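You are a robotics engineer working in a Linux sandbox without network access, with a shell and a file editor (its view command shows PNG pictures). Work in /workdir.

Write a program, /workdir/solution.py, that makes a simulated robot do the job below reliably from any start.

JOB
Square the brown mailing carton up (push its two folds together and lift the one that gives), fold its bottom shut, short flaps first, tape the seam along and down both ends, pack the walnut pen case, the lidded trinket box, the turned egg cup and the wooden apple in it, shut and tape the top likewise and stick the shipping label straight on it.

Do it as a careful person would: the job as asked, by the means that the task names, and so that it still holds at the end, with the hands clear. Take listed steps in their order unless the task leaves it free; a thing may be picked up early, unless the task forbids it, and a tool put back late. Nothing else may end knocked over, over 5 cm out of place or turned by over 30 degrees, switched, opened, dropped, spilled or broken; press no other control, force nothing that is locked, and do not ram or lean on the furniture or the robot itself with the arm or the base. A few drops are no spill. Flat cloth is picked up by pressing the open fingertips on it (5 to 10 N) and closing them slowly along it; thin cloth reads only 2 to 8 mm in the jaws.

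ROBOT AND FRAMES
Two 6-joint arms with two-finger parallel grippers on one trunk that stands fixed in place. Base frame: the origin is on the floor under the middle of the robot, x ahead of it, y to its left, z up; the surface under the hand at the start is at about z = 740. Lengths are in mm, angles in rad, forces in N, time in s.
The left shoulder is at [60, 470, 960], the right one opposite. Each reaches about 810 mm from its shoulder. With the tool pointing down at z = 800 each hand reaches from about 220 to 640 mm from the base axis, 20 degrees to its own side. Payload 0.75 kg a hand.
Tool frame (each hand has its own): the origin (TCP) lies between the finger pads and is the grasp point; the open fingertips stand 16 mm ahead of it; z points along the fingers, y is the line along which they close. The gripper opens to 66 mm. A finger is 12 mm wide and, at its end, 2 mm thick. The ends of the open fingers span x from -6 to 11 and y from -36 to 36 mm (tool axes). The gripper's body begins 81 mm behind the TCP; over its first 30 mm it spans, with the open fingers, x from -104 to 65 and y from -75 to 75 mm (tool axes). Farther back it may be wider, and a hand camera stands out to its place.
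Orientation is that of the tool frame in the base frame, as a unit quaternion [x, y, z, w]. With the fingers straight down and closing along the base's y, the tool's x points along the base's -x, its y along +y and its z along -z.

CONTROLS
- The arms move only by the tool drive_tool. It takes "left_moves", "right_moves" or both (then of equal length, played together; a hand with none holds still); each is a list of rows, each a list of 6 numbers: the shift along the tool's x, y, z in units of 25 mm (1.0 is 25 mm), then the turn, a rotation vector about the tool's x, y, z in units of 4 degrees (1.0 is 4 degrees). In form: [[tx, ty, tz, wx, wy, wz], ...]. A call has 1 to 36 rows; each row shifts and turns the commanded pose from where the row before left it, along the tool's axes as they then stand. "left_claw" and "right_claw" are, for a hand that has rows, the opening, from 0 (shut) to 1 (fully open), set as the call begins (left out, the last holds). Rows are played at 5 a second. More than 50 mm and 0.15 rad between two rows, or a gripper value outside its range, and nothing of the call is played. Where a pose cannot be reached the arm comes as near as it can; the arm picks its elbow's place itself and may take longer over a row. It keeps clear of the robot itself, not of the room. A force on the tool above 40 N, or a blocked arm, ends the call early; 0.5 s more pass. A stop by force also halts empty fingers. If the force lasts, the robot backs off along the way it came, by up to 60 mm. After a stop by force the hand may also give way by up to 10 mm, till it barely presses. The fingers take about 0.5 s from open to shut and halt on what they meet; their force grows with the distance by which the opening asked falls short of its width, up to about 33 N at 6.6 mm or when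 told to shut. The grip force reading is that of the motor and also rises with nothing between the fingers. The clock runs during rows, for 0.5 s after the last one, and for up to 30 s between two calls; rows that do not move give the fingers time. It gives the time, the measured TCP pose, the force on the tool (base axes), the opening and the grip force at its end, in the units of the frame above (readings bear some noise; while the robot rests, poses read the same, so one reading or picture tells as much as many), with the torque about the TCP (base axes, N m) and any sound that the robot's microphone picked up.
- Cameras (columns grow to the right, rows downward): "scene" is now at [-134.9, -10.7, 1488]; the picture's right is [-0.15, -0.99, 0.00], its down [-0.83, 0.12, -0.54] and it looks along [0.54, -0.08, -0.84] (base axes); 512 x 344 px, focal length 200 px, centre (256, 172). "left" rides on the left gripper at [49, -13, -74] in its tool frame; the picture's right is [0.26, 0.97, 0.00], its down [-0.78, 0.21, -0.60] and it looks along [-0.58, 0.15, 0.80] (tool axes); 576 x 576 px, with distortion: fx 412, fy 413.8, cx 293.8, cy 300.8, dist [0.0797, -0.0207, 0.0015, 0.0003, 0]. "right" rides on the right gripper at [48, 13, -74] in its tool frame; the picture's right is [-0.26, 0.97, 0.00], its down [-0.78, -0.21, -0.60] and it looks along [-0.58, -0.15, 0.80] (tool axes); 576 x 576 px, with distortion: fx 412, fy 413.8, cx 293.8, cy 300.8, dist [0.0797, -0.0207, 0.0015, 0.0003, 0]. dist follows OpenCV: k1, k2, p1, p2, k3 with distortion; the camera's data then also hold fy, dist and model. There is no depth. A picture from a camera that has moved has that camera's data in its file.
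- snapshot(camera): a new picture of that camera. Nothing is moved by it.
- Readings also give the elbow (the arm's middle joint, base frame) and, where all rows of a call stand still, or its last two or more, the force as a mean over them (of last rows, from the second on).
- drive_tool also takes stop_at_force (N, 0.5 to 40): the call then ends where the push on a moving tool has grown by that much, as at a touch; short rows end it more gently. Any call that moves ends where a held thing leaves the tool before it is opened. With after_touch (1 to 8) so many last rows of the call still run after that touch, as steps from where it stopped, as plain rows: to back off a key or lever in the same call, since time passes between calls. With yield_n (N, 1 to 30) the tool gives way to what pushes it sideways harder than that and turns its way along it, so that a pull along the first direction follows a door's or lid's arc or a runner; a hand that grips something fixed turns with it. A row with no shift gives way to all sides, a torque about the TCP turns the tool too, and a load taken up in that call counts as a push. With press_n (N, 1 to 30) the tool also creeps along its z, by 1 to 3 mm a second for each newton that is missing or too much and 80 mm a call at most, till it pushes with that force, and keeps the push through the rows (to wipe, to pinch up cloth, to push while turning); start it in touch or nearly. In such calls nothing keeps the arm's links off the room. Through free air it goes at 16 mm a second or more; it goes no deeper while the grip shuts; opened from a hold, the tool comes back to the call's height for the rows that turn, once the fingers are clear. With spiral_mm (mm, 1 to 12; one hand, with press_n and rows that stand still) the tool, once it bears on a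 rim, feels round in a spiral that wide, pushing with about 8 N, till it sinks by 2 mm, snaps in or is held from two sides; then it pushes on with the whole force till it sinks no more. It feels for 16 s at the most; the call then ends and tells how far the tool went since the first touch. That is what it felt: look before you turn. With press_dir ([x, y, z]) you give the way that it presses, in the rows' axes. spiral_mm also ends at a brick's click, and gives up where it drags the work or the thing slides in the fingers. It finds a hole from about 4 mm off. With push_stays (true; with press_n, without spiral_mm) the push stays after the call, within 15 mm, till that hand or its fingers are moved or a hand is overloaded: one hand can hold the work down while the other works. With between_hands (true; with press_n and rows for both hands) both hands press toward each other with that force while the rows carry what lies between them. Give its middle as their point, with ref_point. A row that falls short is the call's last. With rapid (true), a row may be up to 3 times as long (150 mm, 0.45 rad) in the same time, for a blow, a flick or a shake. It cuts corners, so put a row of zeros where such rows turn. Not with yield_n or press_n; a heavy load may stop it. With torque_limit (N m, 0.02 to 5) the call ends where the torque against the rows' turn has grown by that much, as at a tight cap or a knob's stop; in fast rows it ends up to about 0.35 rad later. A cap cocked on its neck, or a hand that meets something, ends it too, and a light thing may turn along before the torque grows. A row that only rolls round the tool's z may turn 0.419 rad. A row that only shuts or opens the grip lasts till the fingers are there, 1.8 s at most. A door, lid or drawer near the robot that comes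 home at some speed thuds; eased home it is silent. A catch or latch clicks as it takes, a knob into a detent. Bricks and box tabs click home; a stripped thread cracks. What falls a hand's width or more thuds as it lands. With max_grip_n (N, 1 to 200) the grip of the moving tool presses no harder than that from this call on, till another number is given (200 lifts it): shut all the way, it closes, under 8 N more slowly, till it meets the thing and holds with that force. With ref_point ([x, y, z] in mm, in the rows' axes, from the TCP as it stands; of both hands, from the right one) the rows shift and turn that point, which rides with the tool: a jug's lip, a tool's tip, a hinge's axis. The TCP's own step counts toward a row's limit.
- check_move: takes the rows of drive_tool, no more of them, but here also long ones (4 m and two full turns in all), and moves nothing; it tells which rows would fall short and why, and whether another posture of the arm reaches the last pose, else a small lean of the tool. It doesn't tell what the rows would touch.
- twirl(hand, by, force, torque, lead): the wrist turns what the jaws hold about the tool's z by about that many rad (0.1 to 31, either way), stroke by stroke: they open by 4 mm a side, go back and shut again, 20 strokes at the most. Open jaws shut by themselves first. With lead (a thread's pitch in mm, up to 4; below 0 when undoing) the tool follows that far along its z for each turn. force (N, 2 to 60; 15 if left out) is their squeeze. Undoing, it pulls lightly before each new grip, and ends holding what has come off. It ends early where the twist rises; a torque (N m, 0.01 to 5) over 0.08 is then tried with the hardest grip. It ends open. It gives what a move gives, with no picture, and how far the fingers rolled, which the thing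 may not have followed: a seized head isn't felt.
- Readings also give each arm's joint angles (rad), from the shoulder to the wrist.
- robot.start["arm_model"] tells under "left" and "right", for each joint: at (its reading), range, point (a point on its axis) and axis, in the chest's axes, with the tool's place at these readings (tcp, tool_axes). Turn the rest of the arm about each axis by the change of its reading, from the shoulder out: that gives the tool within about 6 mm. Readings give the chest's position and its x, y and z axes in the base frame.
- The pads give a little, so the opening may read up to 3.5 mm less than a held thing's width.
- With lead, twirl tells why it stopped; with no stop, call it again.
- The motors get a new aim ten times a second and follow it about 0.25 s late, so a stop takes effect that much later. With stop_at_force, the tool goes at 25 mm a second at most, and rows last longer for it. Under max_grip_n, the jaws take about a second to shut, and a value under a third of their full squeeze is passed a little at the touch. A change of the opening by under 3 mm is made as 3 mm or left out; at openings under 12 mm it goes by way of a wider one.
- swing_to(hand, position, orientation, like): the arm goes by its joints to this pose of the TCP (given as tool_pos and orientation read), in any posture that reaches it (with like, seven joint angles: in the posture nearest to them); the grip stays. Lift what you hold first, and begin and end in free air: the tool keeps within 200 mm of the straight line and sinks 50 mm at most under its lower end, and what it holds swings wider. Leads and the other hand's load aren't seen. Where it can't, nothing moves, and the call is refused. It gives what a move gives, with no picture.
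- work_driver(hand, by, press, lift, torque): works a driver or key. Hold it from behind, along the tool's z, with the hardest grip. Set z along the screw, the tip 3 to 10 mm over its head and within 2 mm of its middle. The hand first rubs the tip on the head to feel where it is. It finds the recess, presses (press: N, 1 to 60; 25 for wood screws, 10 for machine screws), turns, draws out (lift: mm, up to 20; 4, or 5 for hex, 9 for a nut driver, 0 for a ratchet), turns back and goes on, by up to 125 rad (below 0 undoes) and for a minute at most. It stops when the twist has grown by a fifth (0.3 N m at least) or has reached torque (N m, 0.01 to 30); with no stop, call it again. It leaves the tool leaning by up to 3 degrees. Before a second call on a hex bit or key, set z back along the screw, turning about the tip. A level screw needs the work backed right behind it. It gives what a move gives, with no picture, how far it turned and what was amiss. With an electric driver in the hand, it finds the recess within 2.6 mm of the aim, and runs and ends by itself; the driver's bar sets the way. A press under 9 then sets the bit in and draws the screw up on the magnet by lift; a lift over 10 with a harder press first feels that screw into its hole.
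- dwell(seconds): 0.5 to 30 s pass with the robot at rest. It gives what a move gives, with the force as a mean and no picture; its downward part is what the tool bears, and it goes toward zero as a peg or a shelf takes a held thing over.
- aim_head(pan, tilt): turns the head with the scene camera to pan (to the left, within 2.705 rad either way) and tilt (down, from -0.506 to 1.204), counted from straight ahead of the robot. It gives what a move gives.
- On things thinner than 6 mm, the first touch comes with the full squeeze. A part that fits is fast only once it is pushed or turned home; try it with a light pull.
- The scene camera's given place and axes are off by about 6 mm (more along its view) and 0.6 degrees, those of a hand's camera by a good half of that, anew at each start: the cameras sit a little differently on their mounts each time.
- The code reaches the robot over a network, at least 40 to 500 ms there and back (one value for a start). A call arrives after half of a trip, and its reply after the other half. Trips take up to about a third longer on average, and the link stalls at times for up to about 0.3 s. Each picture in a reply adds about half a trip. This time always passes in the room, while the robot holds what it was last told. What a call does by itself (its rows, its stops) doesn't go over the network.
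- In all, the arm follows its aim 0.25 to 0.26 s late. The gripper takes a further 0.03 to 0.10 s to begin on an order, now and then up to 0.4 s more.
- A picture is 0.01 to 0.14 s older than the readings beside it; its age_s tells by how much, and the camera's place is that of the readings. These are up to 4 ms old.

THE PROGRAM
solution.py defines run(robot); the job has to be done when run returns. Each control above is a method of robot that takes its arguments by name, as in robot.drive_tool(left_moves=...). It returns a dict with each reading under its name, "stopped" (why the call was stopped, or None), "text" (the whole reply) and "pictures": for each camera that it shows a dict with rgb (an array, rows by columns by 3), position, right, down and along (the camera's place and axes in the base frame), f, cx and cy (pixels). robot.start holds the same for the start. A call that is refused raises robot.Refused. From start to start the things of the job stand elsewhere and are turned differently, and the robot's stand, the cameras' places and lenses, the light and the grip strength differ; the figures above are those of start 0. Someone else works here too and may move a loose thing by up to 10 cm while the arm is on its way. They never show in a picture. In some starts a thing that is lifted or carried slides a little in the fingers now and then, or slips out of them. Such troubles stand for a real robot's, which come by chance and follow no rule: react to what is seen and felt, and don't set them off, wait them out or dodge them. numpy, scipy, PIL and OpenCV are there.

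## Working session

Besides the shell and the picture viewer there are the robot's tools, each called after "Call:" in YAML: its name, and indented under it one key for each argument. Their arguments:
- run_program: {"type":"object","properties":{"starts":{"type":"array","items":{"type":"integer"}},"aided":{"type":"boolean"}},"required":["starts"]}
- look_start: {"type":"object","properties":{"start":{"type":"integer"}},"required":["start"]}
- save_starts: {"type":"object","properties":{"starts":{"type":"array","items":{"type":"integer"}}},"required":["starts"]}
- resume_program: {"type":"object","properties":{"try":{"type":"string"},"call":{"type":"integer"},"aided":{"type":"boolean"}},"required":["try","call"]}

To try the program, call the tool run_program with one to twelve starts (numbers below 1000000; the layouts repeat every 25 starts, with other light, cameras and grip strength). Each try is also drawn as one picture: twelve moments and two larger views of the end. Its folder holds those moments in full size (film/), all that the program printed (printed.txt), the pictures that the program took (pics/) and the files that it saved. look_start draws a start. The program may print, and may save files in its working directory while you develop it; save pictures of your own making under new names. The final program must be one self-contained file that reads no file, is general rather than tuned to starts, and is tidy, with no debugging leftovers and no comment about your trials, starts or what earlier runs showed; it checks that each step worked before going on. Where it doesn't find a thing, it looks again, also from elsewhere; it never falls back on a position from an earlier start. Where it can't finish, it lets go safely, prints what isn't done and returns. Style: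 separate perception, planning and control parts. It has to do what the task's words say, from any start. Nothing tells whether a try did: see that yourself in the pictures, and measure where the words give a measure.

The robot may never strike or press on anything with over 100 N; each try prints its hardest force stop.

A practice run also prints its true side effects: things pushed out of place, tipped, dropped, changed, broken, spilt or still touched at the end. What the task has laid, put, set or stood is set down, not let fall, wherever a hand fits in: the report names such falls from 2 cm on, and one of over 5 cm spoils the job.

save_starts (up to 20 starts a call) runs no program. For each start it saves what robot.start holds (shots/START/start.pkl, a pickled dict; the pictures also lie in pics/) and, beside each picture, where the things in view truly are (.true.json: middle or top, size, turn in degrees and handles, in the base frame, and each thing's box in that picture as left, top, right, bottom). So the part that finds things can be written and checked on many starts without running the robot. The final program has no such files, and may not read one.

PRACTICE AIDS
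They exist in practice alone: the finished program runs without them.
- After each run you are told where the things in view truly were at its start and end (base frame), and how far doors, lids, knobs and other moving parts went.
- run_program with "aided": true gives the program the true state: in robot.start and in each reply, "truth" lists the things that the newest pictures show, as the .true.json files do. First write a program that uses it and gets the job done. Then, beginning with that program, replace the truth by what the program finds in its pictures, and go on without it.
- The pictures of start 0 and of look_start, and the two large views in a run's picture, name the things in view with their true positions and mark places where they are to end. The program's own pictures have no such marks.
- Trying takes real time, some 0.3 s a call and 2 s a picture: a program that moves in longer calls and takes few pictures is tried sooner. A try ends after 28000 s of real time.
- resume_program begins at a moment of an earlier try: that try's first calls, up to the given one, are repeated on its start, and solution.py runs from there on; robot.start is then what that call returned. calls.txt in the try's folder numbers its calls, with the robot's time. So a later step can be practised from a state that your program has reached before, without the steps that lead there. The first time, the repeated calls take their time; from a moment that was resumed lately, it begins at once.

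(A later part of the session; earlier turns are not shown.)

Call:
run_program:
  starts: [142,145,147,148,132,138,146,125,127,131,135,139]
  aided: true

```text
start 142: the program ran to its end; ended at 1665 s after 1041 calls; force stops 0; side effects: none; picture: runs/085_start142/film.png
truly, at the start (base frame, mm): brown mailing carton middle [425.0, -132.0, 742.0], turned -93.0 degrees; walnut pen case middle [590.0, -140.0, 753.0], turned 91.0 degrees; brown mailing carton inside top [380.0, -129.0, 813.0], turned -93.0 degrees; lidded trinket box middle [410.0, 57.0, 761.0], turned -61.0 degrees; turned egg cup middle [675.0, -163.0, 761.0], turned -79.0 degrees; wooden apple middle [311.0, 50.0, 760.0], turned -69.0 degrees; shipping label middle [618.0, 109.0, 815.0], turned -107.0 degrees; brown mailing carton back wall middle [416.0, -272.0, 751.0], turned to 178.0 degrees (shut 90.0, open 0.0); brown mailing carton back bottom flap middle [330.0, -266.0, 751.0], turned to 0.0 degrees (shut 90.0, open 0.0); brown mailing carton back top flap middle [502.0, -277.0, 751.0], turned to 0.0 degrees (shut 90.0, open 0.0); brown mailing carton left bottom flap middle [345.0, -92.0, 748.0], turned to 0.0 degrees (shut 90.0, open 0.0); brown mailing carton front bottom flap middle [339.0, -127.0, 742.0], turned to 0.0 degrees (shut 90.0, open 0.0); brown mailing carton front top flap middle [511.0, -137.0, 742.0], turned to 0.0 degrees (shut 90.0, open 0.0); brown mailing carton left wall middle [427.0, -97.0, 748.0], turned to 2.0 degrees (shut 90.0, open 0.0); brown mailing carton left top flap middle [509.0, -102.0, 748.0], turned to 0.0 degrees (shut 90.0, open 0.0); red tape gun middle [493.0, -553.0, 769.0], turned 10.0 degrees
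truly, at the end (base frame, mm): brown mailing carton middle [440.0, -26.0, 792.0], turned -49.0 degrees; shipping label middle [416.0, -51.0, 845.0], turned -138.0 degrees
truly, parts that move: brown mailing carton back wall turns from 90 (shut) to 0 (open) degrees: 178 at the start, 45 to 178 on the way, 91 at the end; brown mailing carton back bottom flap turns from 90 (shut) to 0 (open) degrees: 0 at the start, -2.9 to 90.3 on the way, 90 at the end; brown mailing carton back top flap turns from 90 (shut) to 0 (open) degrees: 0 at the start, -119.4 to 90.3 on the way, 90.2 at the end; brown mailing carton left bottom flap turns from 90 (shut) to 0 (open) degrees: 0 at the start, 0 to 99.1 on the way, 89.7 at the end; brown mailing carton front bottom flap turns from 90 (shut) to 0 (open) degrees: 0 at the start, -2.6 to 90.3 on the way, 90 at the end; brown mailing carton front top flap turns from 90 (shut) to 0 (open) degrees: 0 at the start, -116.6 to 90.3 on the way, 90.2 at the end; brown mailing carton left wall turns from 90 (shut) to 0 (open) degrees: 2 at the start, 2 to 135 on the way, 89 at the end; brown mailing carton left top flap turns from 90 (shut) to 0 (open) degrees: 0 at the start, 0 to 100.9 on the way, 89.9 at the end
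Trouble with the step 'tape the top': the tape gun has slid in the fingers.
failed at call 818
ended at call 1041

start 145: the program ran to its end; ended at 1695 s after 920 calls; force stops 0; side effects: none; picture: runs/085_start145/film.png
truly, at the start (base frame, mm): brown mailing carton middle [405.0, -150.0, 742.0], turned -90.0 degrees; walnut pen case middle [635.0, -234.0, 753.0], turned 50.0 degrees; brown mailing carton inside top [360.0, -150.0, 813.0], turned -90.0 degrees; lidded trinket box middle [581.0, -46.0, 761.0], turned -99.0 degrees; turned egg cup middle [515.0, 40.0, 761.0], turned 63.0 degrees; wooden apple middle [346.0, 152.0, 760.0], turned 65.0 degrees; shipping label middle [598.0, 80.0, 815.0], turned -90.0 degrees; brown mailing carton left wall middle [405.0, -115.0, 748.0], turned to 2.0 degrees (shut 90.0, open 0.0); brown mailing carton front bottom flap middle [319.0, -150.0, 742.0], turned to 0.0 degrees (shut 90.0, open 0.0); brown mailing carton left bottom flap middle [323.0, -115.0, 748.0], turned to 0.0 degrees (shut 90.0, open 0.0); brown mailing carton back wall middle [405.0, -290.0, 751.0], turned to 178.0 degrees (shut 90.0, open 0.0); brown mailing carton back bottom flap middle [319.0, -290.0, 751.0], turned to 0.0 degrees (shut 90.0, open 0.0); brown mailing carton left top flap middle [487.0, -115.0, 748.0], turned to 0.0 degrees (shut 90.0, open 0.0); brown mailing carton front top flap middle [491.0, -150.0, 742.0], turned to 0.0 degrees (shut 90.0, open 0.0); brown mailing carton back top flap middle [491.0, -290.0, 751.0], turned to 0.0 degrees (shut 90.0, open 0.0); label feeder middle [631.0, 80.0, 777.0], turned -90.0 degrees
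truly, at the end (base frame, mm): brown mailing carton middle [436.0, -34.0, 792.0], turned -48.0 degrees; shipping label middle [409.0, -58.0, 845.0], turned -138.0 degrees; red tape gun middle [433.0, -531.0, 769.0], turned 10.0 degrees
truly, parts that move: brown mailing carton left wall turns from 90 (shut) to 0 (open) degrees: 2 at the start, 2 to 135 on the way, 89.9 at the end; brown mailing carton front bottom flap turns from 90 (shut) to 0 (open) degrees: 0 at the start, -1.7 to 90.3 on the way, 90 at the end; brown mailing carton left bottom flap turns from 90 (shut) to 0 (open) degrees: 0 at the start, 0 to 97 on the way, 89.7 at the end; brown mailing carton back wall turns from 90 (shut) to 0 (open) degrees: 178 at the start, 45 to 178 on the way, 90.1 at the end; brown mailing carton back bottom flap turns from 90 (shut) to 0 (open) degrees: 0 at the start, -1.4 to 90.3 on the way, 90.1 at the end; brown mailing carton left top flap turns from 90 (shut) to 0 (open) degrees: 0 at the start, 0 to 99.9 on the way, 89.9 at the end; brown mailing carton front top flap turns from 90 (shut) to 0 (open) degrees: 0 at the start, -116.1 to 90.3 on the way, 90.2 at the end; brown mailing carton back top flap turns from 90 (shut) to 0 (open) degrees: 0 at the start, -121.2 to 90.3 on the way, 90.2 at the end
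ended at call 920

start 147: the program ran to its end; ended at 1896 s after 1161 calls; force stops 0; side effects: none; picture: runs/085_start147/film.png
truly, at the start (base frame, mm): brown mailing carton middle [319.0, -112.0, 742.0], turned -89.0 degrees; walnut pen case middle [560.0, -150.0, 753.0], turned -64.0 degrees; brown mailing carton inside top [274.0, -113.0, 813.0], turned -89.0 degrees; lidded trinket box middle [290.0, 137.0, 761.0], turned -1.0 degrees; turned egg cup middle [313.0, 62.0, 761.0], turned 44.0 degrees; wooden apple middle [529.0, -14.0, 760.0], turned 80.0 degrees; shipping label middle [458.0, 116.0, 815.0], turned -59.0 degrees; brown mailing carton back top flap middle [408.0, -250.0, 751.0], turned to 0.0 degrees (shut 90.0, open 0.0); brown mailing carton back wall middle [322.0, -252.0, 751.0], turned to 178.0 degrees (shut 90.0, open 0.0); red tape gun middle [412.0, -436.0, 769.0], turned 21.0 degrees; brown mailing carton front top flap middle [405.0, -110.0, 742.0], turned to 0.0 degrees (shut 90.0, open 0.0); label feeder middle [486.0, 133.0, 777.0], turned -59.0 degrees; brown mailing carton back bottom flap middle [236.0, -254.0, 751.0], turned to 0.0 degrees (shut 90.0, open 0.0); brown mailing carton left top flap middle [401.0, -75.0, 748.0], turned to 0.0 degrees (shut 90.0, open 0.0); brown mailing carton left wall middle [318.0, -77.0, 748.0], turned to 2.0 degrees (shut 90.0, open 0.0); brown mailing carton left bottom flap middle [236.0, -79.0, 748.0], turned to 0.0 degrees (shut 90.0, open 0.0)
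truly, at the end (base frame, mm): brown mailing carton middle [426.0, -21.0, 792.0], turned -46.0 degrees; shipping label middle [400.0, -47.0, 845.0], turned -133.0 degrees; red tape gun middle [414.0, -438.0, 769.0], turned 21.0 degrees
truly, parts that move: brown mailing carton back top flap turns from 90 (shut) to 0 (open) degrees: 0 at the start, -121.8 to 90.3 on the way, 90.2 at the end; brown mailing carton back wall turns from 90 (shut) to 0 (open) degrees: 178 at the start, 45 to 178 on the way, 89.4 at the end; brown mailing carton front top flap turns from 90 (shut) to 0 (open) degrees: 0 at the start, -106.4 to 90.3 on the way, 90.3 at the end; brown mailing carton back bottom flap turns from 90 (shut) to 0 (open) degrees: 0 at the start, -11.2 to 90.3 on the way, 90.1 at the end; brown mailing carton left top flap turns from 90 (shut) to 0 (open) degrees: 0 at the start, 0 to 102.9 on the way, 89.9 at the end; brown mailing carton left wall turns from 90 (shut) to 0 (open) degrees: 2 at the start, 2 to 135 on the way, 90.6 at the end; brown mailing carton left bottom flap turns from 90 (shut) to 0 (open) degrees: 0 at the start, -1.6 to 100 on the way, 89.7 at the end; brown mailing carton front bottom flap turns from 90 (shut) to 0 (open) degrees: 0 at the start, -9.5 to 90.3 on the way, 89.9 at the end
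Trouble with the step 'fold the bottom shut': the fingers missed the long flap.
failed at call 325
Trouble with the step 'pack the trinket box': the trinket box has been moved.
failed at call 713
ended at call 1161

start 148: the program ran to its end; ended at 1681 s after 987 calls; force stops 0; side effects: none; picture: runs/085_start148/film.png
truly, at the start (base frame, mm): brown mailing carton middle [400.0, -140.0, 742.0], turned -101.0 degrees; walnut pen case middle [620.0, -290.0, 753.0], turned -16.0 degrees; brown mailing carton inside top [356.0, -131.0, 813.0], turned -101.0 degrees; lidded trinket box middle [632.0, -124.0, 761.0], turned -3.0 degrees; turned egg cup middle [409.0, 117.0, 761.0], turned -37.0 degrees; wooden apple middle [458.0, 30.0, 760.0], turned -166.0 degrees; shipping label middle [586.0, 14.0, 815.0], turned -82.0 degrees; brown mailing carton back wall middle [373.0, -277.0, 751.0], turned to 178.0 degrees (shut 90.0, open 0.0); brown mailing carton back bottom flap middle [288.0, -260.0, 751.0], turned to 0.0 degrees (shut 90.0, open 0.0); brown mailing carton front bottom flap middle [315.0, -123.0, 742.0], turned to 0.0 degrees (shut 90.0, open 0.0); brown mailing carton left wall middle [406.0, -105.0, 748.0], turned to 2.0 degrees (shut 90.0, open 0.0); brown mailing carton back top flap middle [457.0, -294.0, 751.0], turned to 0.0 degrees (shut 90.0, open 0.0); brown mailing carton left bottom flap middle [326.0, -89.0, 748.0], turned to 0.0 degrees (shut 90.0, open 0.0); brown mailing carton front top flap middle [484.0, -156.0, 742.0], turned to 0.0 degrees (shut 90.0, open 0.0); brown mailing carton left top flap middle [487.0, -121.0, 748.0], turned to 0.0 degrees (shut 90.0, open 0.0); red tape gun middle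 [434.0, -484.0, 769.0], turned 6.0 degrees
truly, at the end (base frame, mm): brown mailing carton middle [431.0, -25.0, 792.0], turned -47.0 degrees; shipping label middle [403.0, -51.0, 845.0], turned -136.0 degrees; red tape gun middle [441.0, -487.0, 769.0], turned 5.0 degrees
truly, parts that move: brown mailing carton back wall turns from 90 (shut) to 0 (open) degrees: 178 at the start, 45 to 178 on the way, 89.7 at the end; brown mailing carton back bottom flap turns from 90 (shut) to 0 (open) degrees: 0 at the start, -1.6 to 90.4 on the way, 90.1 at the end; brown mailing carton front bottom flap turns from 90 (shut) to 0 (open) degrees: 0 at the start, -3 to 90.3 on the way, 90 at the end; brown mailing carton left wall turns from 90 (shut) to 0 (open) degrees: 2 at the start, 2 to 135 on the way, 90.3 at the end; brown mailing carton back top flap turns from 90 (shut) to 0 (open) degrees: 0 at the start, -120.5 to 90.3 on the way, 90.2 at the end; brown mailing carton left bottom flap turns from 90 (shut) to 0 (open) degrees: 0 at the start, -0.2 to 97.2 on the way, 89.7 at the end; brown mailing carton front top flap turns from 90 (shut) to 0 (open) degrees: 0 at the start, -116.8 to 90.3 on the way, 90.3 at the end; brown mailing carton left top flap turns from 90 (shut) to 0 (open) degrees: 0 at the start, 0 to 100.8 on the way, 89.9 at the end
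Trouble with the step 'take the label': a move was stopped (stopped in row 8 (left hand): the arm was blocked (hand on something outside); the commanded pose is now the measured one).
failed at call 913
ended at call 987

start 132: the program ran to its end; ended at 618 s after 362 calls; force stops 1, the hardest at 45 N; side effects: none; picture: runs/085_start132/film.png
truly, at the start (base frame, mm): brown mailing carton middle [393.0, -261.0, 742.0], turned -94.0 degrees; walnut pen case middle [596.0, -255.0, 753.0], turned -87.0 degrees; brown mailing carton inside top [348.0, -258.0, 813.0], turned -94.0 degrees; lidded trinket box middle [382.0, 25.0, 761.0], turned 18.0 degrees; turned egg cup middle [281.0, -94.0, 761.0], turned 19.0 degrees; wooden apple middle [401.0, -84.0, 760.0], turned -66.0 degrees; shipping label middle [554.0, -49.0, 815.0], turned -83.0 degrees; brown mailing carton back bottom flap middle [297.0, -395.0, 751.0], turned to 0.0 degrees (shut 90.0, open 0.0); brown mailing carton back wall middle [383.0, -401.0, 751.0], turned to 178.0 degrees (shut 90.0, open 0.0); brown mailing carton back top flap middle [469.0, -407.0, 751.0], turned to 0.0 degrees (shut 90.0, open 0.0); brown mailing carton front bottom flap middle [306.0, -255.0, 742.0], turned to 0.0 degrees (shut 90.0, open 0.0); brown mailing carton left bottom flap middle [313.0, -221.0, 748.0], turned to 0.0 degrees (shut 90.0, open 0.0); brown mailing carton left wall middle [395.0, -226.0, 748.0], turned to 2.0 degrees (shut 90.0, open 0.0); brown mailing carton front top flap middle [479.0, -267.0, 742.0], turned to 0.0 degrees (shut 90.0, open 0.0); red tape gun middle [472.0, -601.0, 769.0], turned 5.0 degrees; brown mailing carton left top flap middle [477.0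, -232.0, 748.0], turned to 0.0 degrees (shut 90.0, open 0.0)
truly, at the end (base frame, mm): brown mailing carton middle [357.0, -243.0, 861.0], turned 4.0 degrees; walnut pen case middle [414.0, -723.0, 753.0], turned 144.0 degrees; lidded trinket box middle [311.0, -570.0, 761.0], turned 108.0 degrees; turned egg cup middle [607.0, -418.0, 761.0], turned 49.0 degrees; wooden apple middle [590.0, -495.0, 760.0], turned -51.0 degrees; shipping label middle [554.0, -48.0, 815.0], turned -84.0 degrees; brown mailing carton front bottom flap middle [357.0, -243.0, 948.0], turned to -0.5 degrees (shut 90.0, open 0.0); brown mailing carton left bottom flap middle [286.0, -187.0, 944.0], turned to 1.2 degrees (shut 90.0, open 0.0); brown mailing carton right bottom flap middle [497.0, -173.0, 944.0], turned to 1.1 degrees (shut 90.0, open 0.0); brown mailing carton left wall middle [285.0, -187.0, 861.0], turned to 56.5 degrees (shut 90.0, open 0.0); brown mailing carton back bottom flap middle [425.0, -116.0, 948.0], turned to -1.1 degrees (shut 90.0, open 0.0)
truly, parts that move: brown mailing carton back bottom flap turns from 90 (shut) to 0 (open) degrees: 0 at the start, -4.1 to 2.1 on the way, -1.1 at the end; brown mailing carton back wall turns from 90 (shut) to 0 (open) degrees: 178 at the start, 45 to 178 on the way, 123.5 at the end; brown mailing carton back top flap turns from 90 (shut) to 0 (open) degrees: 0 at the start, -15.1 to 0 on the way, -2.6 at the end; brown mailing carton front bottom flap turns from 90 (shut) to 0 (open) degrees: 0 at the start, -1.1 to 5.4 on the way, -0.5 at the end; brown mailing carton left bottom flap turns from 90 (shut) to 0 (open) degrees: 0 at the start, -0.3 to 9.8 on the way, 1.2 at the end; brown mailing carton left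 wall turns from 90 (shut) to 0 (open) degrees: 2 at the start, 2 to 135 on the way, 56.5 at the end; brown mailing carton front top flap turns from 90 (shut) to 0 (open) degrees: 0 at the start, -2.5 to 0.4 on the way, -2.5 at the end; brown mailing carton left top flap turns from 90 (shut) to 0 (open) degrees: 0 at the start, 0 to 8.5 on the way, 5.2 at the end
Trouble with the step 'square the carton up': a move was stopped (stopped in row 10 (right hand): the force on the tool passed its limit at 45 N (the readings are from after the stop); the commanded pose is now the measured one).
failed at call 247
Trouble with the step 'fold the bottom shut': a hand is held up.
failed at call 314
Trouble with the step 'fold the bottom shut': the carton isn't as it should be.
failed at call 330
Trouble with the step 'fold the bottom shut': the carton isn't as it should be.
failed at call 335
Trouble with the step 'fold the bottom shut': the carton isn't as it should be.
failed at call 340
Trouble with the step 'fold the bottom shut': the carton isn't as it should be.
failed at call 345
Trouble with the step 'fold the bottom shut': the carton isn't as it should be.
failed at call 350
Trouble with the step 'fold the bottom shut': the carton isn't as it should be.
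failed at call 355
Trouble with the step 'fold the bottom shut': the carton isn't as it should be.
failed at call 360
Not done from fold the bottom shut call 362

start 138: the program ran to its end; ended at 1771 s after 1003 calls; force stops 0; side effects: none; picture: runs/085_start138/film.png
truly, at the start (base frame, mm): walnut pen case middle [669.0, -128.0, 753.0], turned -63.0 degrees; brown mailing carton inside top [390.0, -124.0, 813.0], turned -94.0 degrees; lidded trinket box middle [380.0, 60.0, 761.0], turned 75.0 degrees; turned egg cup middle [386.0, 141.0, 761.0], turned 141.0 degrees; wooden apple middle [456.0, 30.0, 760.0], turned -93.0 degrees; shipping label middle [593.0, 45.0, 815.0], turned -66.0 degrees; brown mailing carton back bottom flap middle [338.0, -261.0, 751.0], turned to 0.0 degrees (shut 90.0, open 0.0); brown mailing carton back wall middle [424.0, -267.0, 751.0], turned to 178.0 degrees (shut 90.0, open 0.0); brown mailing carton back top flap middle [511.0, -273.0, 751.0], turned to 0.0 degrees (shut 90.0, open 0.0); brown mailing carton front bottom flap middle [348.0, -121.0, 742.0], turned to 0.0 degrees (shut 90.0, open 0.0); brown mailing carton left bottom flap middle [354.0, -87.0, 748.0], turned to 0.0 degrees (shut 90.0, open 0.0); brown mailing carton left wall middle [437.0, -92.0, 748.0], turned to 2.0 degrees (shut 90.0, open 0.0); brown mailing carton front top flap middle [520.0, -134.0, 742.0], turned to 0.0 degrees (shut 90.0, open 0.0); red tape gun middle [470.0, -467.0, 769.0], turned 10.0 degrees; brown mailing carton left top flap middle [519.0, -98.0, 748.0], turned to 0.0 degrees (shut 90.0, open 0.0); label feeder middle [623.0, 58.0, 777.0], turned -66.0 degrees
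truly, at the end (base frame, mm): brown mailing carton middle [435.0, -32.0, 792.0], turned -49.0 degrees; shipping label middle [408.0, -60.0, 845.0], turned -139.0 degrees
truly, parts that move: brown mailing carton back bottom flap turns from 90 (shut) to 0 (open) degrees: 0 at the start, -0.2 to 90.3 on the way, 90.1 at the end; brown mailing carton back wall turns from 90 (shut) to 0 (open) degrees: 178 at the start, 45 to 178 on the way, 90.2 at the end; brown mailing carton back top flap turns from 90 (shut) to 0 (open) degrees: 0 at the start, -123.8 to 90.3 on the way, 90.2 at the end; brown mailing carton front bottom flap turns from 90 (shut) to 0 (open) degrees: 0 at the start, -0.2 to 90.3 on the way, 90 at the end; brown mailing carton left bottom flap turns from 90 (shut) to 0 (open) degrees: 0 at the start, -0.3 to 94.6 on the way, 89.7 at the end; brown mailing carton left wall turns from 90 (shut) to 0 (open) degrees: 2 at the start, 2 to 135 on the way, 89.8 at the end; brown mailing carton front top flap turns from 90 (shut) to 0 (open) degrees: 0 at the start, -115 to 90.3 on the way, 90.2 at the end; brown mailing carton left top flap turns from 90 (shut) to 0 (open) degrees: 0 at the start, 0 to 98.3 on the way, 89.9 at the end
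ended at call 1003

start 146: the program ran to its end; ended at 1826 s after 995 calls; force stops 0; side effects: none; picture: runs/085_start146/film.png
truly, at the start (base frame, mm): brown mailing carton middle [389.0, -126.0, 742.0], turned -97.0 degrees; walnut pen case middle [647.0, -152.0, 753.0], turned 98.0 degrees; brown mailing carton inside top [345.0, -120.0, 813.0], turned -97.0 degrees; lidded trinket box middle [571.0, -29.0, 761.0], turned 96.0 degrees; turned egg cup middle [447.0, 32.0, 761.0], turned 132.0 degrees; wooden apple middle [311.0, 122.0, 760.0], turned -156.0 degrees; shipping label middle [643.0, 98.0, 815.0], turned -105.0 degrees; brown mailing carton back wall middle [371.0, -265.0, 751.0], turned to 178.0 degrees (shut 90.0, open 0.0); brown mailing carton back top flap middle [457.0, -276.0, 751.0], turned to 0.0 degrees (shut 90.0, open 0.0); brown mailing carton back bottom flap middle [285.0, -254.0, 751.0], turned to 0.0 degrees (shut 90.0, open 0.0); brown mailing carton front top flap middle [474.0, -137.0, 742.0], turned to 0.0 degrees (shut 90.0, open 0.0); brown mailing carton left wall middle [393.0, -91.0, 748.0], turned to 2.0 degrees (shut 90.0, open 0.0); brown mailing carton left top flap middle [475.0, -101.0, 748.0], turned to 0.0 degrees (shut 90.0, open 0.0); brown mailing carton front bottom flap middle [303.0, -115.0, 742.0], turned to 0.0 degrees (shut 90.0, open 0.0); brown mailing carton left bottom flap middle [311.0, -81.0, 748.0], turned to 0.0 degrees (shut 90.0, open 0.0); red tape gun middle [522.0, -499.0, 769.0], turned 9.0 degrees
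truly, at the end (base frame, mm): brown mailing carton middle [435.0, -33.0, 792.0], turned -49.0 degrees; shipping label middle [407.0, -60.0, 845.0], turned -140.0 degrees
truly, parts that move: brown mailing carton back wall turns from 90 (shut) to 0 (open) degrees: 178 at the start, 45 to 178 on the way, 90.1 at the end; brown mailing carton back top flap turns from 90 (shut) to 0 (open) degrees: 0 at the start, -123.8 to 90.4 on the way, 90.2 at the end; brown mailing carton back bottom flap turns from 90 (shut) to 0 (open) degrees: 0 at the start, -1.7 to 90.3 on the way, 90.1 at the end; brown mailing carton front top flap turns from 90 (shut) to 0 (open) degrees: 0 at the start, -117 to 90.3 on the way, 90.3 at the end; brown mailing carton left wall turns from 90 (shut) to 0 (open) degrees: 2 at the start, 2 to 135 on the way, 89.9 at the end; brown mailing carton left top flap turns from 90 (shut) to 0 (open) degrees: 0 at the start, 0 to 102.9 on the way, 89.9 at the end; brown mailing carton front bottom flap turns from 90 (shut) to 0 (open) degrees: 0 at the start, -3.6 to 90.3 on the way, 90 at the end; brown mailing carton left bottom flap turns from 90 (shut) to 0 (open) degrees: 0 at the start, -0.2 to 99.4 on the way, 89.7 at the end
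Trouble with the step 'make room': a move was stopped (stopped in row 3 (right hand): the held thing left the tool; the commanded pose is now the measured one).
failed at call 57
ended at call 995

start 125: the program ran to its end; ended at 1562 s after 1008 calls; force stops 0; side effects: none; picture: runs/085_start125/film.png
truly, at the start (base frame, mm): brown mailing carton middle [449.0, -189.0, 742.0], turned -115.0 degrees; walnut pen case middle [636.0, -228.0, 753.0], turned 27.0 degrees; brown mailing carton inside top [409.0, -170.0, 813.0], turned -115.0 degrees; lidded trinket box middle [300.0, 0.0, 761.0], turned -50.0 degrees; turned egg cup middle [515.0, -1.0, 761.0], turned 166.0 degrees; wooden apple middle [427.0, 49.0, 760.0], turned -76.0 degrees; shipping label middle [596.0, 50.0, 815.0], turned -96.0 degrees; brown mailing carton back wall middle [390.0, -316.0, 751.0], turned to 178.0 degrees (shut 90.0, open 0.0); brown mailing carton back bottom flap middle [312.0, -280.0, 751.0], turned to 0.0 degrees (shut 90.0, open 0.0); brown mailing carton back top flap middle [468.0, -353.0, 751.0], turned to 0.0 degrees (shut 90.0, open 0.0); brown mailing carton front bottom flap middle [371.0, -153.0, 742.0], turned to 0.0 degrees (shut 90.0, open 0.0); brown mailing carton left wall middle [464.0, -157.0, 748.0], turned to 2.0 degrees (shut 90.0, open 0.0); brown mailing carton front top flap middle [527.0, -226.0, 742.0], turned to 0.0 degrees (shut 90.0, open 0.0); brown mailing carton left bottom flap middle [389.0, -123.0, 748.0], turned to 0.0 degrees (shut 90.0, open 0.0); brown mailing carton left top flap middle [539.0, -192.0, 748.0], turned to 0.0 degrees (shut 90.0, open 0.0); red tape gun middle [526.0, -545.0, 769.0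], turned 10.0 degrees
truly, at the end (base frame, mm): brown mailing carton middle [434.0, -35.0, 792.0], turned -50.0 degrees; shipping label middle [407.0, -60.0, 845.0], turned -140.0 degrees
truly, parts that move: brown mailing carton back wall turns from 90 (shut) to 0 (open) degrees: 178 at the start, 45 to 178 on the way, 90 at the end; brown mailing carton back bottom flap turns from 90 (shut) to 0 (open) degrees: 0 at the start, -0.3 to 90.3 on the way, 90.1 at the end; brown mailing carton back top flap turns from 90 (shut) to 0 (open) degrees: 0 at the start, -122.1 to 90.4 on the way, 90.2 at the end; brown mailing carton front bottom flap turns from 90 (shut) to 0 (open) degrees: 0 at the start, -0.9 to 90.3 on the way, 90 at the end; brown mailing carton left wall turns from 90 (shut) to 0 (open) degrees: 2 at the start, 2 to 135 on the way, 90 at the end; brown mailing carton front top flap turns from 90 (shut) to 0 (open) degrees: 0 at the start, -115.4 to 90.3 on the way, 90.3 at the end; brown mailing carton left bottom flap turns from 90 (shut) to 0 (open) degrees: 0 at the start, -0.1 to 95.1 on the way, 89.7 at the end; brown mailing carton left top flap turns from 90 (shut) to 0 (open) degrees: 0 at the start, 0 to 103.2 on the way, 89.9 at the end
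ended at call 1008

start 127: the program ran to its end; ended at 2235 s after 1246 calls; force stops 0; side effects: none; picture: runs/085_start127/film.png
truly, at the start (base frame, mm): brown mailing carton middle [427.0, -62.0, 742.0], turned -106.0 degrees; walnut pen case middle [642.0, -150.0, 753.0], turned -83.0 degrees; brown mailing carton inside top [384.0, -50.0, 813.0], turned -106.0 degrees; lidded trinket box middle [454.0, 193.0, 761.0], turned 31.0 degrees; turned egg cup middle [445.0, 114.0, 761.0], turned 172.0 degrees; wooden apple middle [282.0, 46.0, 760.0], turned -121.0 degrees; shipping label middle [599.0, 88.0, 815.0], turned -76.0 degrees; brown mailing carton back wall middle [388.0, -197.0, 751.0], turned to 178.0 degrees (shut 90.0, open 0.0); brown mailing carton back top flap middle [471.0, -221.0, 751.0], turned to 0.0 degrees (shut 90.0, open 0.0); brown mailing carton back bottom flap middle [305.0, -172.0, 751.0], turned to 0.0 degrees (shut 90.0, open 0.0); brown mailing carton left bottom flap middle [358.0, -6.0, 748.0], turned to 0.0 degrees (shut 90.0, open 0.0); brown mailing carton front top flap middle [510.0, -87.0, 742.0], turned to 0.0 degrees (shut 90.0, open 0.0); brown mailing carton front bottom flap middle [344.0, -38.0, 742.0], turned to 0.0 degrees (shut 90.0, open 0.0); brown mailing carton left wall middle [437.0, -29.0, 748.0], turned to 2.0 degrees (shut 90.0, open 0.0); brown mailing carton left top flap middle [516.0, -52.0, 748.0], turned to 0.0 degrees (shut 90.0, open 0.0); red tape gun middle [435.0, -519.0, 769.0], turned 0.0 degrees
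truly, at the end (base frame, mm): brown mailing carton middle [436.0, -33.0, 792.0], turned -48.0 degrees; shipping label middle [410.0, -61.0, 845.0], turned -137.0 degrees; red tape gun middle [439.0, -526.0, 769.0], turned 0.0 degrees
truly, parts that move: brown mailing carton back wall turns from 90 (shut) to 0 (open) degrees: 178 at the start, 45 to 178 on the way, 90.1 at the end; brown mailing carton back top flap turns from 90 (shut) to 0 (open) degrees: 0 at the start, -122.6 to 90.4 on the way, 90.2 at the end; brown mailing carton back bottom flap turns from 90 (shut) to 0 (open) degrees: 0 at the start, -0.5 to 90.3 on the way, 90 at the end; brown mailing carton left bottom flap turns from 90 (shut) to 0 (open) degrees: 0 at the start, 0 to 101 on the way, 89.7 at the end; brown mailing carton front top flap turns from 90 (shut) to 0 (open) degrees: 0 at the start, -115 to 90.3 on the way, 90.3 at the end; brown mailing carton front bottom flap turns from 90 (shut) to 0 (open) degrees: 0 at the start, -0.9 to 90.4 on the way, 90 at the end; brown mailing carton left wall turns from 90 (shut) to 0 (open) degrees: 2 at the start, 2 to 135 on the way, 89.9 at the end; brown mailing carton left top flap turns from 90 (shut) to 0 (open) degrees: 0 at the start, 0 to 104.7 on the way, 89.9 at the end
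Trouble with the step 'square the carton up': a hand is held up.
failed at call 303
Trouble with the step 'tape the top': the tape gun has slid in the fingers.
failed at call 941
Trouble with the step 'tape the top': a hand is held up.
failed at call 1026
ended at call 1246

start 131: the program ran to its end; ended at 3012 s after 1446 calls; force stops 0; side effects: none; picture: runs/085_start131/film.png
truly, at the start (base frame, mm): brown mailing carton middle [405.0, -150.0, 742.0], turned -90.0 degrees; walnut pen case middle [634.0, -157.0, 753.0], turned -132.0 degrees; brown mailing carton inside top [360.0, -150.0, 813.0], turned -90.0 degrees; lidded trinket box middle [290.0, 33.0, 761.0], turned 28.0 degrees; turned egg cup middle [325.0, 128.0, 761.0], turned 39.0 degrees; wooden apple middle [458.0, 154.0, 760.0], turned 101.0 degrees; shipping label middle [598.0, 80.0, 815.0], turned -90.0 degrees; brown mailing carton left wall middle [405.0, -115.0, 748.0], turned to 2.0 degrees (shut 90.0, open 0.0); brown mailing carton front bottom flap middle [319.0, -150.0, 742.0], turned to 0.0 degrees (shut 90.0, open 0.0); brown mailing carton left bottom flap middle [323.0, -115.0, 748.0], turned to 0.0 degrees (shut 90.0, open 0.0); brown mailing carton back wall middle [405.0, -290.0, 751.0], turned to 178.0 degrees (shut 90.0, open 0.0); brown mailing carton back bottom flap middle [319.0, -290.0, 751.0], turned to 0.0 degrees (shut 90.0, open 0.0); brown mailing carton front top flap middle [491.0, -150.0, 742.0], turned to 0.0 degrees (shut 90.0, open 0.0); brown mailing carton left top flap middle [487.0, -115.0, 748.0], turned to 0.0 degrees (shut 90.0, open 0.0); brown mailing carton back top flap middle [491.0, -290.0, 751.0], turned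 to 0.0 degrees (shut 90.0, open 0.0); label feeder middle [631.0, 80.0, 777.0], turned -90.0 degrees
truly, at the end (base frame, mm): brown mailing carton middle [419.0, -33.0, 792.0], turned -48.0 degrees; lidded trinket box middle [397.0, -54.0, 765.0], turned -126.0 degrees; shipping label middle [598.0, 80.0, 815.0], turned -90.0 degrees
truly, parts that move: brown mailing carton left wall turns from 90 (shut) to 0 (open) degrees: 2 at the start, 2 to 135 on the way, 89.3 at the end; brown mailing carton front bottom flap turns from 90 (shut) to 0 (open) degrees: 0 at the start, -2.2 to 90.3 on the way, 90 at the end; brown mailing carton left bottom flap turns from 90 (shut) to 0 (open) degrees: 0 at the start, 0 to 100.1 on the way, 89.7 at the end; brown mailing carton back wall turns from 90 (shut) to 0 (open) degrees: 178 at the start, 45 to 178 on the way, 90.7 at the end; brown mailing carton back bottom flap turns from 90 (shut) to 0 (open) degrees: 0 at the start, -1.8 to 90.3 on the way, 90 at the end; brown mailing carton front top flap turns from 90 (shut) to 0 (open) degrees: 0 at the start, -115.3 to 90.3 on the way, 42 at the end; brown mailing carton left top flap turns from 90 (shut) to 0 (open) degrees: 0 at the start, 0 to 98.4 on the way, 86.5 at the end; brown mailing carton back top flap turns from 90 (shut) to 0 (open) degrees: 0 at the start, -122.5 to 90.3 on the way, 38.9 at the end
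Trouble with the step 'make room': the egg cup has been moved.
failed at call 99
Trouble with the step 'tape the top': the tape doesn't catch.
failed at call 986
Trouble with the step 'tape the top': the tape gun isn't to be seen.
failed at call 1066
Trouble with the step 'tape the top': the tape gun isn't to be seen.
failed at call 1128
Trouble with the step 'tape the top': the tape gun isn't to be seen.
failed at call 1192
Trouble with the step 'tape the top': the tape gun isn't to be seen.
failed at call 1254
Trouble with the step 'tape the top': the tape gun isn't to be seen.
failed at call 1316
Trouble with the step 'tape the top': the tape gun isn't to be seen.
failed at call 1377
Trouble with the step 'tape the top': the tape gun isn't to be seen.
failed at call 1439
Not done from tape the top call 1446

start 135: the program ran to its end; ended at 1998 s after 1039 calls; force stops 0; side effects: none; picture: runs/085_start135/film.png
truly, at the start (base frame, mm): walnut pen case middle [657.0, -160.0, 753.0], turned -100.0 degrees; brown mailing carton inside top [329.0, -156.0, 813.0], turned -80.0 degrees; lidded trinket box middle [325.0, 135.0, 761.0], turned -115.0 degrees; turned egg cup middle [635.0, 125.0, 761.0], turned -127.0 degrees; wooden apple middle [493.0, 60.0, 760.0], turned 128.0 degrees; shipping label middle [589.0, 12.0, 815.0], turned -98.0 degrees; brown mailing carton back wall middle [397.0, -287.0, 751.0], turned to 178.0 degrees (shut 90.0, open 0.0); brown mailing carton back top flap middle [482.0, -272.0, 751.0], turned to 0.0 degrees (shut 90.0, open 0.0); brown mailing carton back bottom flap middle [312.0, -301.0, 751.0], turned to 0.0 degrees (shut 90.0, open 0.0); red tape gun middle [454.0, -483.0, 769.0],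 turned 19.0 degrees; brown mailing carton front top flap middle [459.0, -134.0, 742.0], turned to 0.0 degrees (shut 90.0, open 0.0); brown mailing carton left wall middle [368.0, -114.0, 748.0], turned to 2.0 degrees (shut 90.0, open 0.0); brown mailing carton left top flap middle [449.0, -100.0, 748.0], turned to 0.0 degrees (shut 90.0, open 0.0); brown mailing carton front bottom flap middle [288.0, -163.0, 742.0], turned to 0.0 degrees (shut 90.0, open 0.0); brown mailing carton left bottom flap middle [286.0, -128.0, 748.0], turned to 0.0 degrees (shut 90.0, open 0.0); vane hub middle [650.0, 565.0, 753.0], turned -90.0 degrees
truly, at the end (base frame, mm): brown mailing carton middle [439.0, -29.0, 792.0], turned -49.0 degrees; shipping label middle [412.0, -58.0, 845.0], turned -137.0 degrees; red tape gun middle [459.0, -488.0, 769.0], turned 17.0 degrees
truly, parts that move: brown mailing carton back wall turns from 90 (shut) to 0 (open) degrees: 178 at the start, 45 to 178 on the way, 91.8 at the end; brown mailing carton back top flap turns from 90 (shut) to 0 (open) degrees: 0 at the start, -119.5 to 90.3 on the way, 90.2 at the end; brown mailing carton back bottom flap turns from 90 (shut) to 0 (open) degrees: 0 at the start, -0.2 to 90.3 on the way, 90 at the end; brown mailing carton front top flap turns from 90 (shut) to 0 (open) degrees: 0 at the start, -116.7 to 90.3 on the way, 90.2 at the end; brown mailing carton left wall turns from 90 (shut) to 0 (open) degrees: 2 at the start, 2 to 135 on the way, 88.2 at the end; brown mailing carton left top flap turns from 90 (shut) to 0 (open) degrees: 0 at the start, 0 to 100.8 on the way, 89.9 at the end; brown mailing carton front bottom flap turns from 90 (shut) to 0 (open) degrees: 0 at the start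, -0.6 to 90.3 on the way, 89.9 at the end; brown mailing carton left bottom flap turns from 90 (shut) to 0 (open) degrees: 0 at the start, 0 to 92.8 on the way, 89.7 at the end
Trouble with the step 'make room': the trinket box has been moved.
failed at call 80
ended at call 1039

start 139: the program ran to its end; ended at 373 s after 204 calls; force stops 0; side effects: none; picture: runs/085_start139/film.png
truly, at the start (base frame, mm): brown mailing carton middle [407.0, -147.0, 742.0], turned -93.0 degrees; walnut pen case middle [646.0, -175.0, 753.0], turned -80.0 degrees; brown mailing carton inside top [362.0, -144.0, 813.0], turned -93.0 degrees; lidded trinket box middle [582.0, -11.0, 761.0], turned -37.0 degrees; turned egg cup middle [354.0, 24.0, 761.0], turned -161.0 degrees; wooden apple middle [545.0, 83.0, 760.0], turned -143.0 degrees; shipping label middle [666.0, 105.0, 815.0], turned -94.0 degrees; brown mailing carton back wall middle [398.0, -287.0, 751.0], turned to 178.0 degrees (shut 90.0, open 0.0); brown mailing carton back bottom flap middle [312.0, -281.0, 751.0], turned to 0.0 degrees (shut 90.0, open 0.0); brown mailing carton back top flap middle [485.0, -292.0, 751.0], turned to 0.0 degrees (shut 90.0, open 0.0); brown mailing carton left bottom flap middle [327.0, -107.0, 748.0], turned to 0.0 degrees (shut 90.0, open 0.0); brown mailing carton front bottom flap middle [321.0, -142.0, 742.0], turned to 0.0 degrees (shut 90.0, open 0.0); brown mailing carton left wall middle [409.0, -112.0, 748.0], turned to 2.0 degrees (shut 90.0, open 0.0); brown mailing carton front top flap middle [493.0, -152.0, 742.0], turned to 0.0 degrees (shut 90.0, open 0.0); brown mailing carton left top flap middle [491.0, -117.0, 748.0],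 turned to 0.0 degrees (shut 90.0, open 0.0); red tape gun middle [564.0, -501.0, 769.0], turned 1.0 degrees
truly, at the end (base frame, mm): brown mailing carton middle [407.0, -147.0, 742.0], turned -93.0 degrees; walnut pen case middle [646.0, -175.0, 753.0], turned -80.0 degrees; brown mailing carton inside top [362.0, -144.0, 813.0], turned -93.0 degrees; lidded trinket box middle [582.0, -11.0, 761.0], turned -37.0 degrees; turned egg cup middle [354.0, 24.0, 761.0], turned -161.0 degrees; wooden apple middle [545.0, 83.0, 760.0], turned -143.0 degrees; shipping label middle [666.0, 105.0, 815.0], turned -94.0 degrees
truly, parts that move: brown mailing carton back wall turns from 90 (shut) to 0 (open) degrees: 178 at the start, 178 to 178 on the way, 178 at the end; brown mailing carton back bottom flap turns from 90 (shut) to 0 (open) degrees: 0 at the start, 0 to 0 on the way, 0 at the end; brown mailing carton back top flap turns from 90 (shut) to 0 (open) degrees: 0 at the start, 0 to 0 on the way, 0 at the end; brown mailing carton left bottom flap turns from 90 (shut) to 0 (open) degrees: 0 at the start, 0 to 0 on the way, 0 at the end; brown mailing carton front bottom flap turns from 90 (shut) to 0 (open) degrees: 0 at the start, 0 to 0 on the way, 0 at the end; brown mailing carton left wall turns from 90 (shut) to 0 (open) degrees: 2 at the start, 2 to 2 on the way, 2 at the end; brown mailing carton front top flap turns from 90 (shut) to 0 (open) degrees: 0 at the start, 0 to 0 on the way, 0 at the end; brown mailing carton left top flap turns from 90 (shut) to 0 (open) degrees: 0 at the start, 0 to 0 on the way, 0 at the end
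Trouble with the step 'look round': the flat carton isn't to be seen.
failed at call 7
Trouble with the step 'look round': the hands' cameras don't show the flat carton well.
failed at call 49
Trouble with the step 'look round': the flat carton isn't to be seen.
failed at call 58
Trouble with the step 'look round': the flat carton isn't to be seen.
failed at call 67
Trouble with the step 'look round': the hands' cameras don't show the flat carton well.
failed at call 109
Trouble with the step 'look round': the hands' cameras don't show the flat carton well.
failed at call 151
Trouble with the step 'look round': the flat carton isn't to be seen.
failed at call 160
Trouble with the step 'look round': the hands' cameras don't show the flat carton well.
failed at call 202
Not done from look round call 204
```

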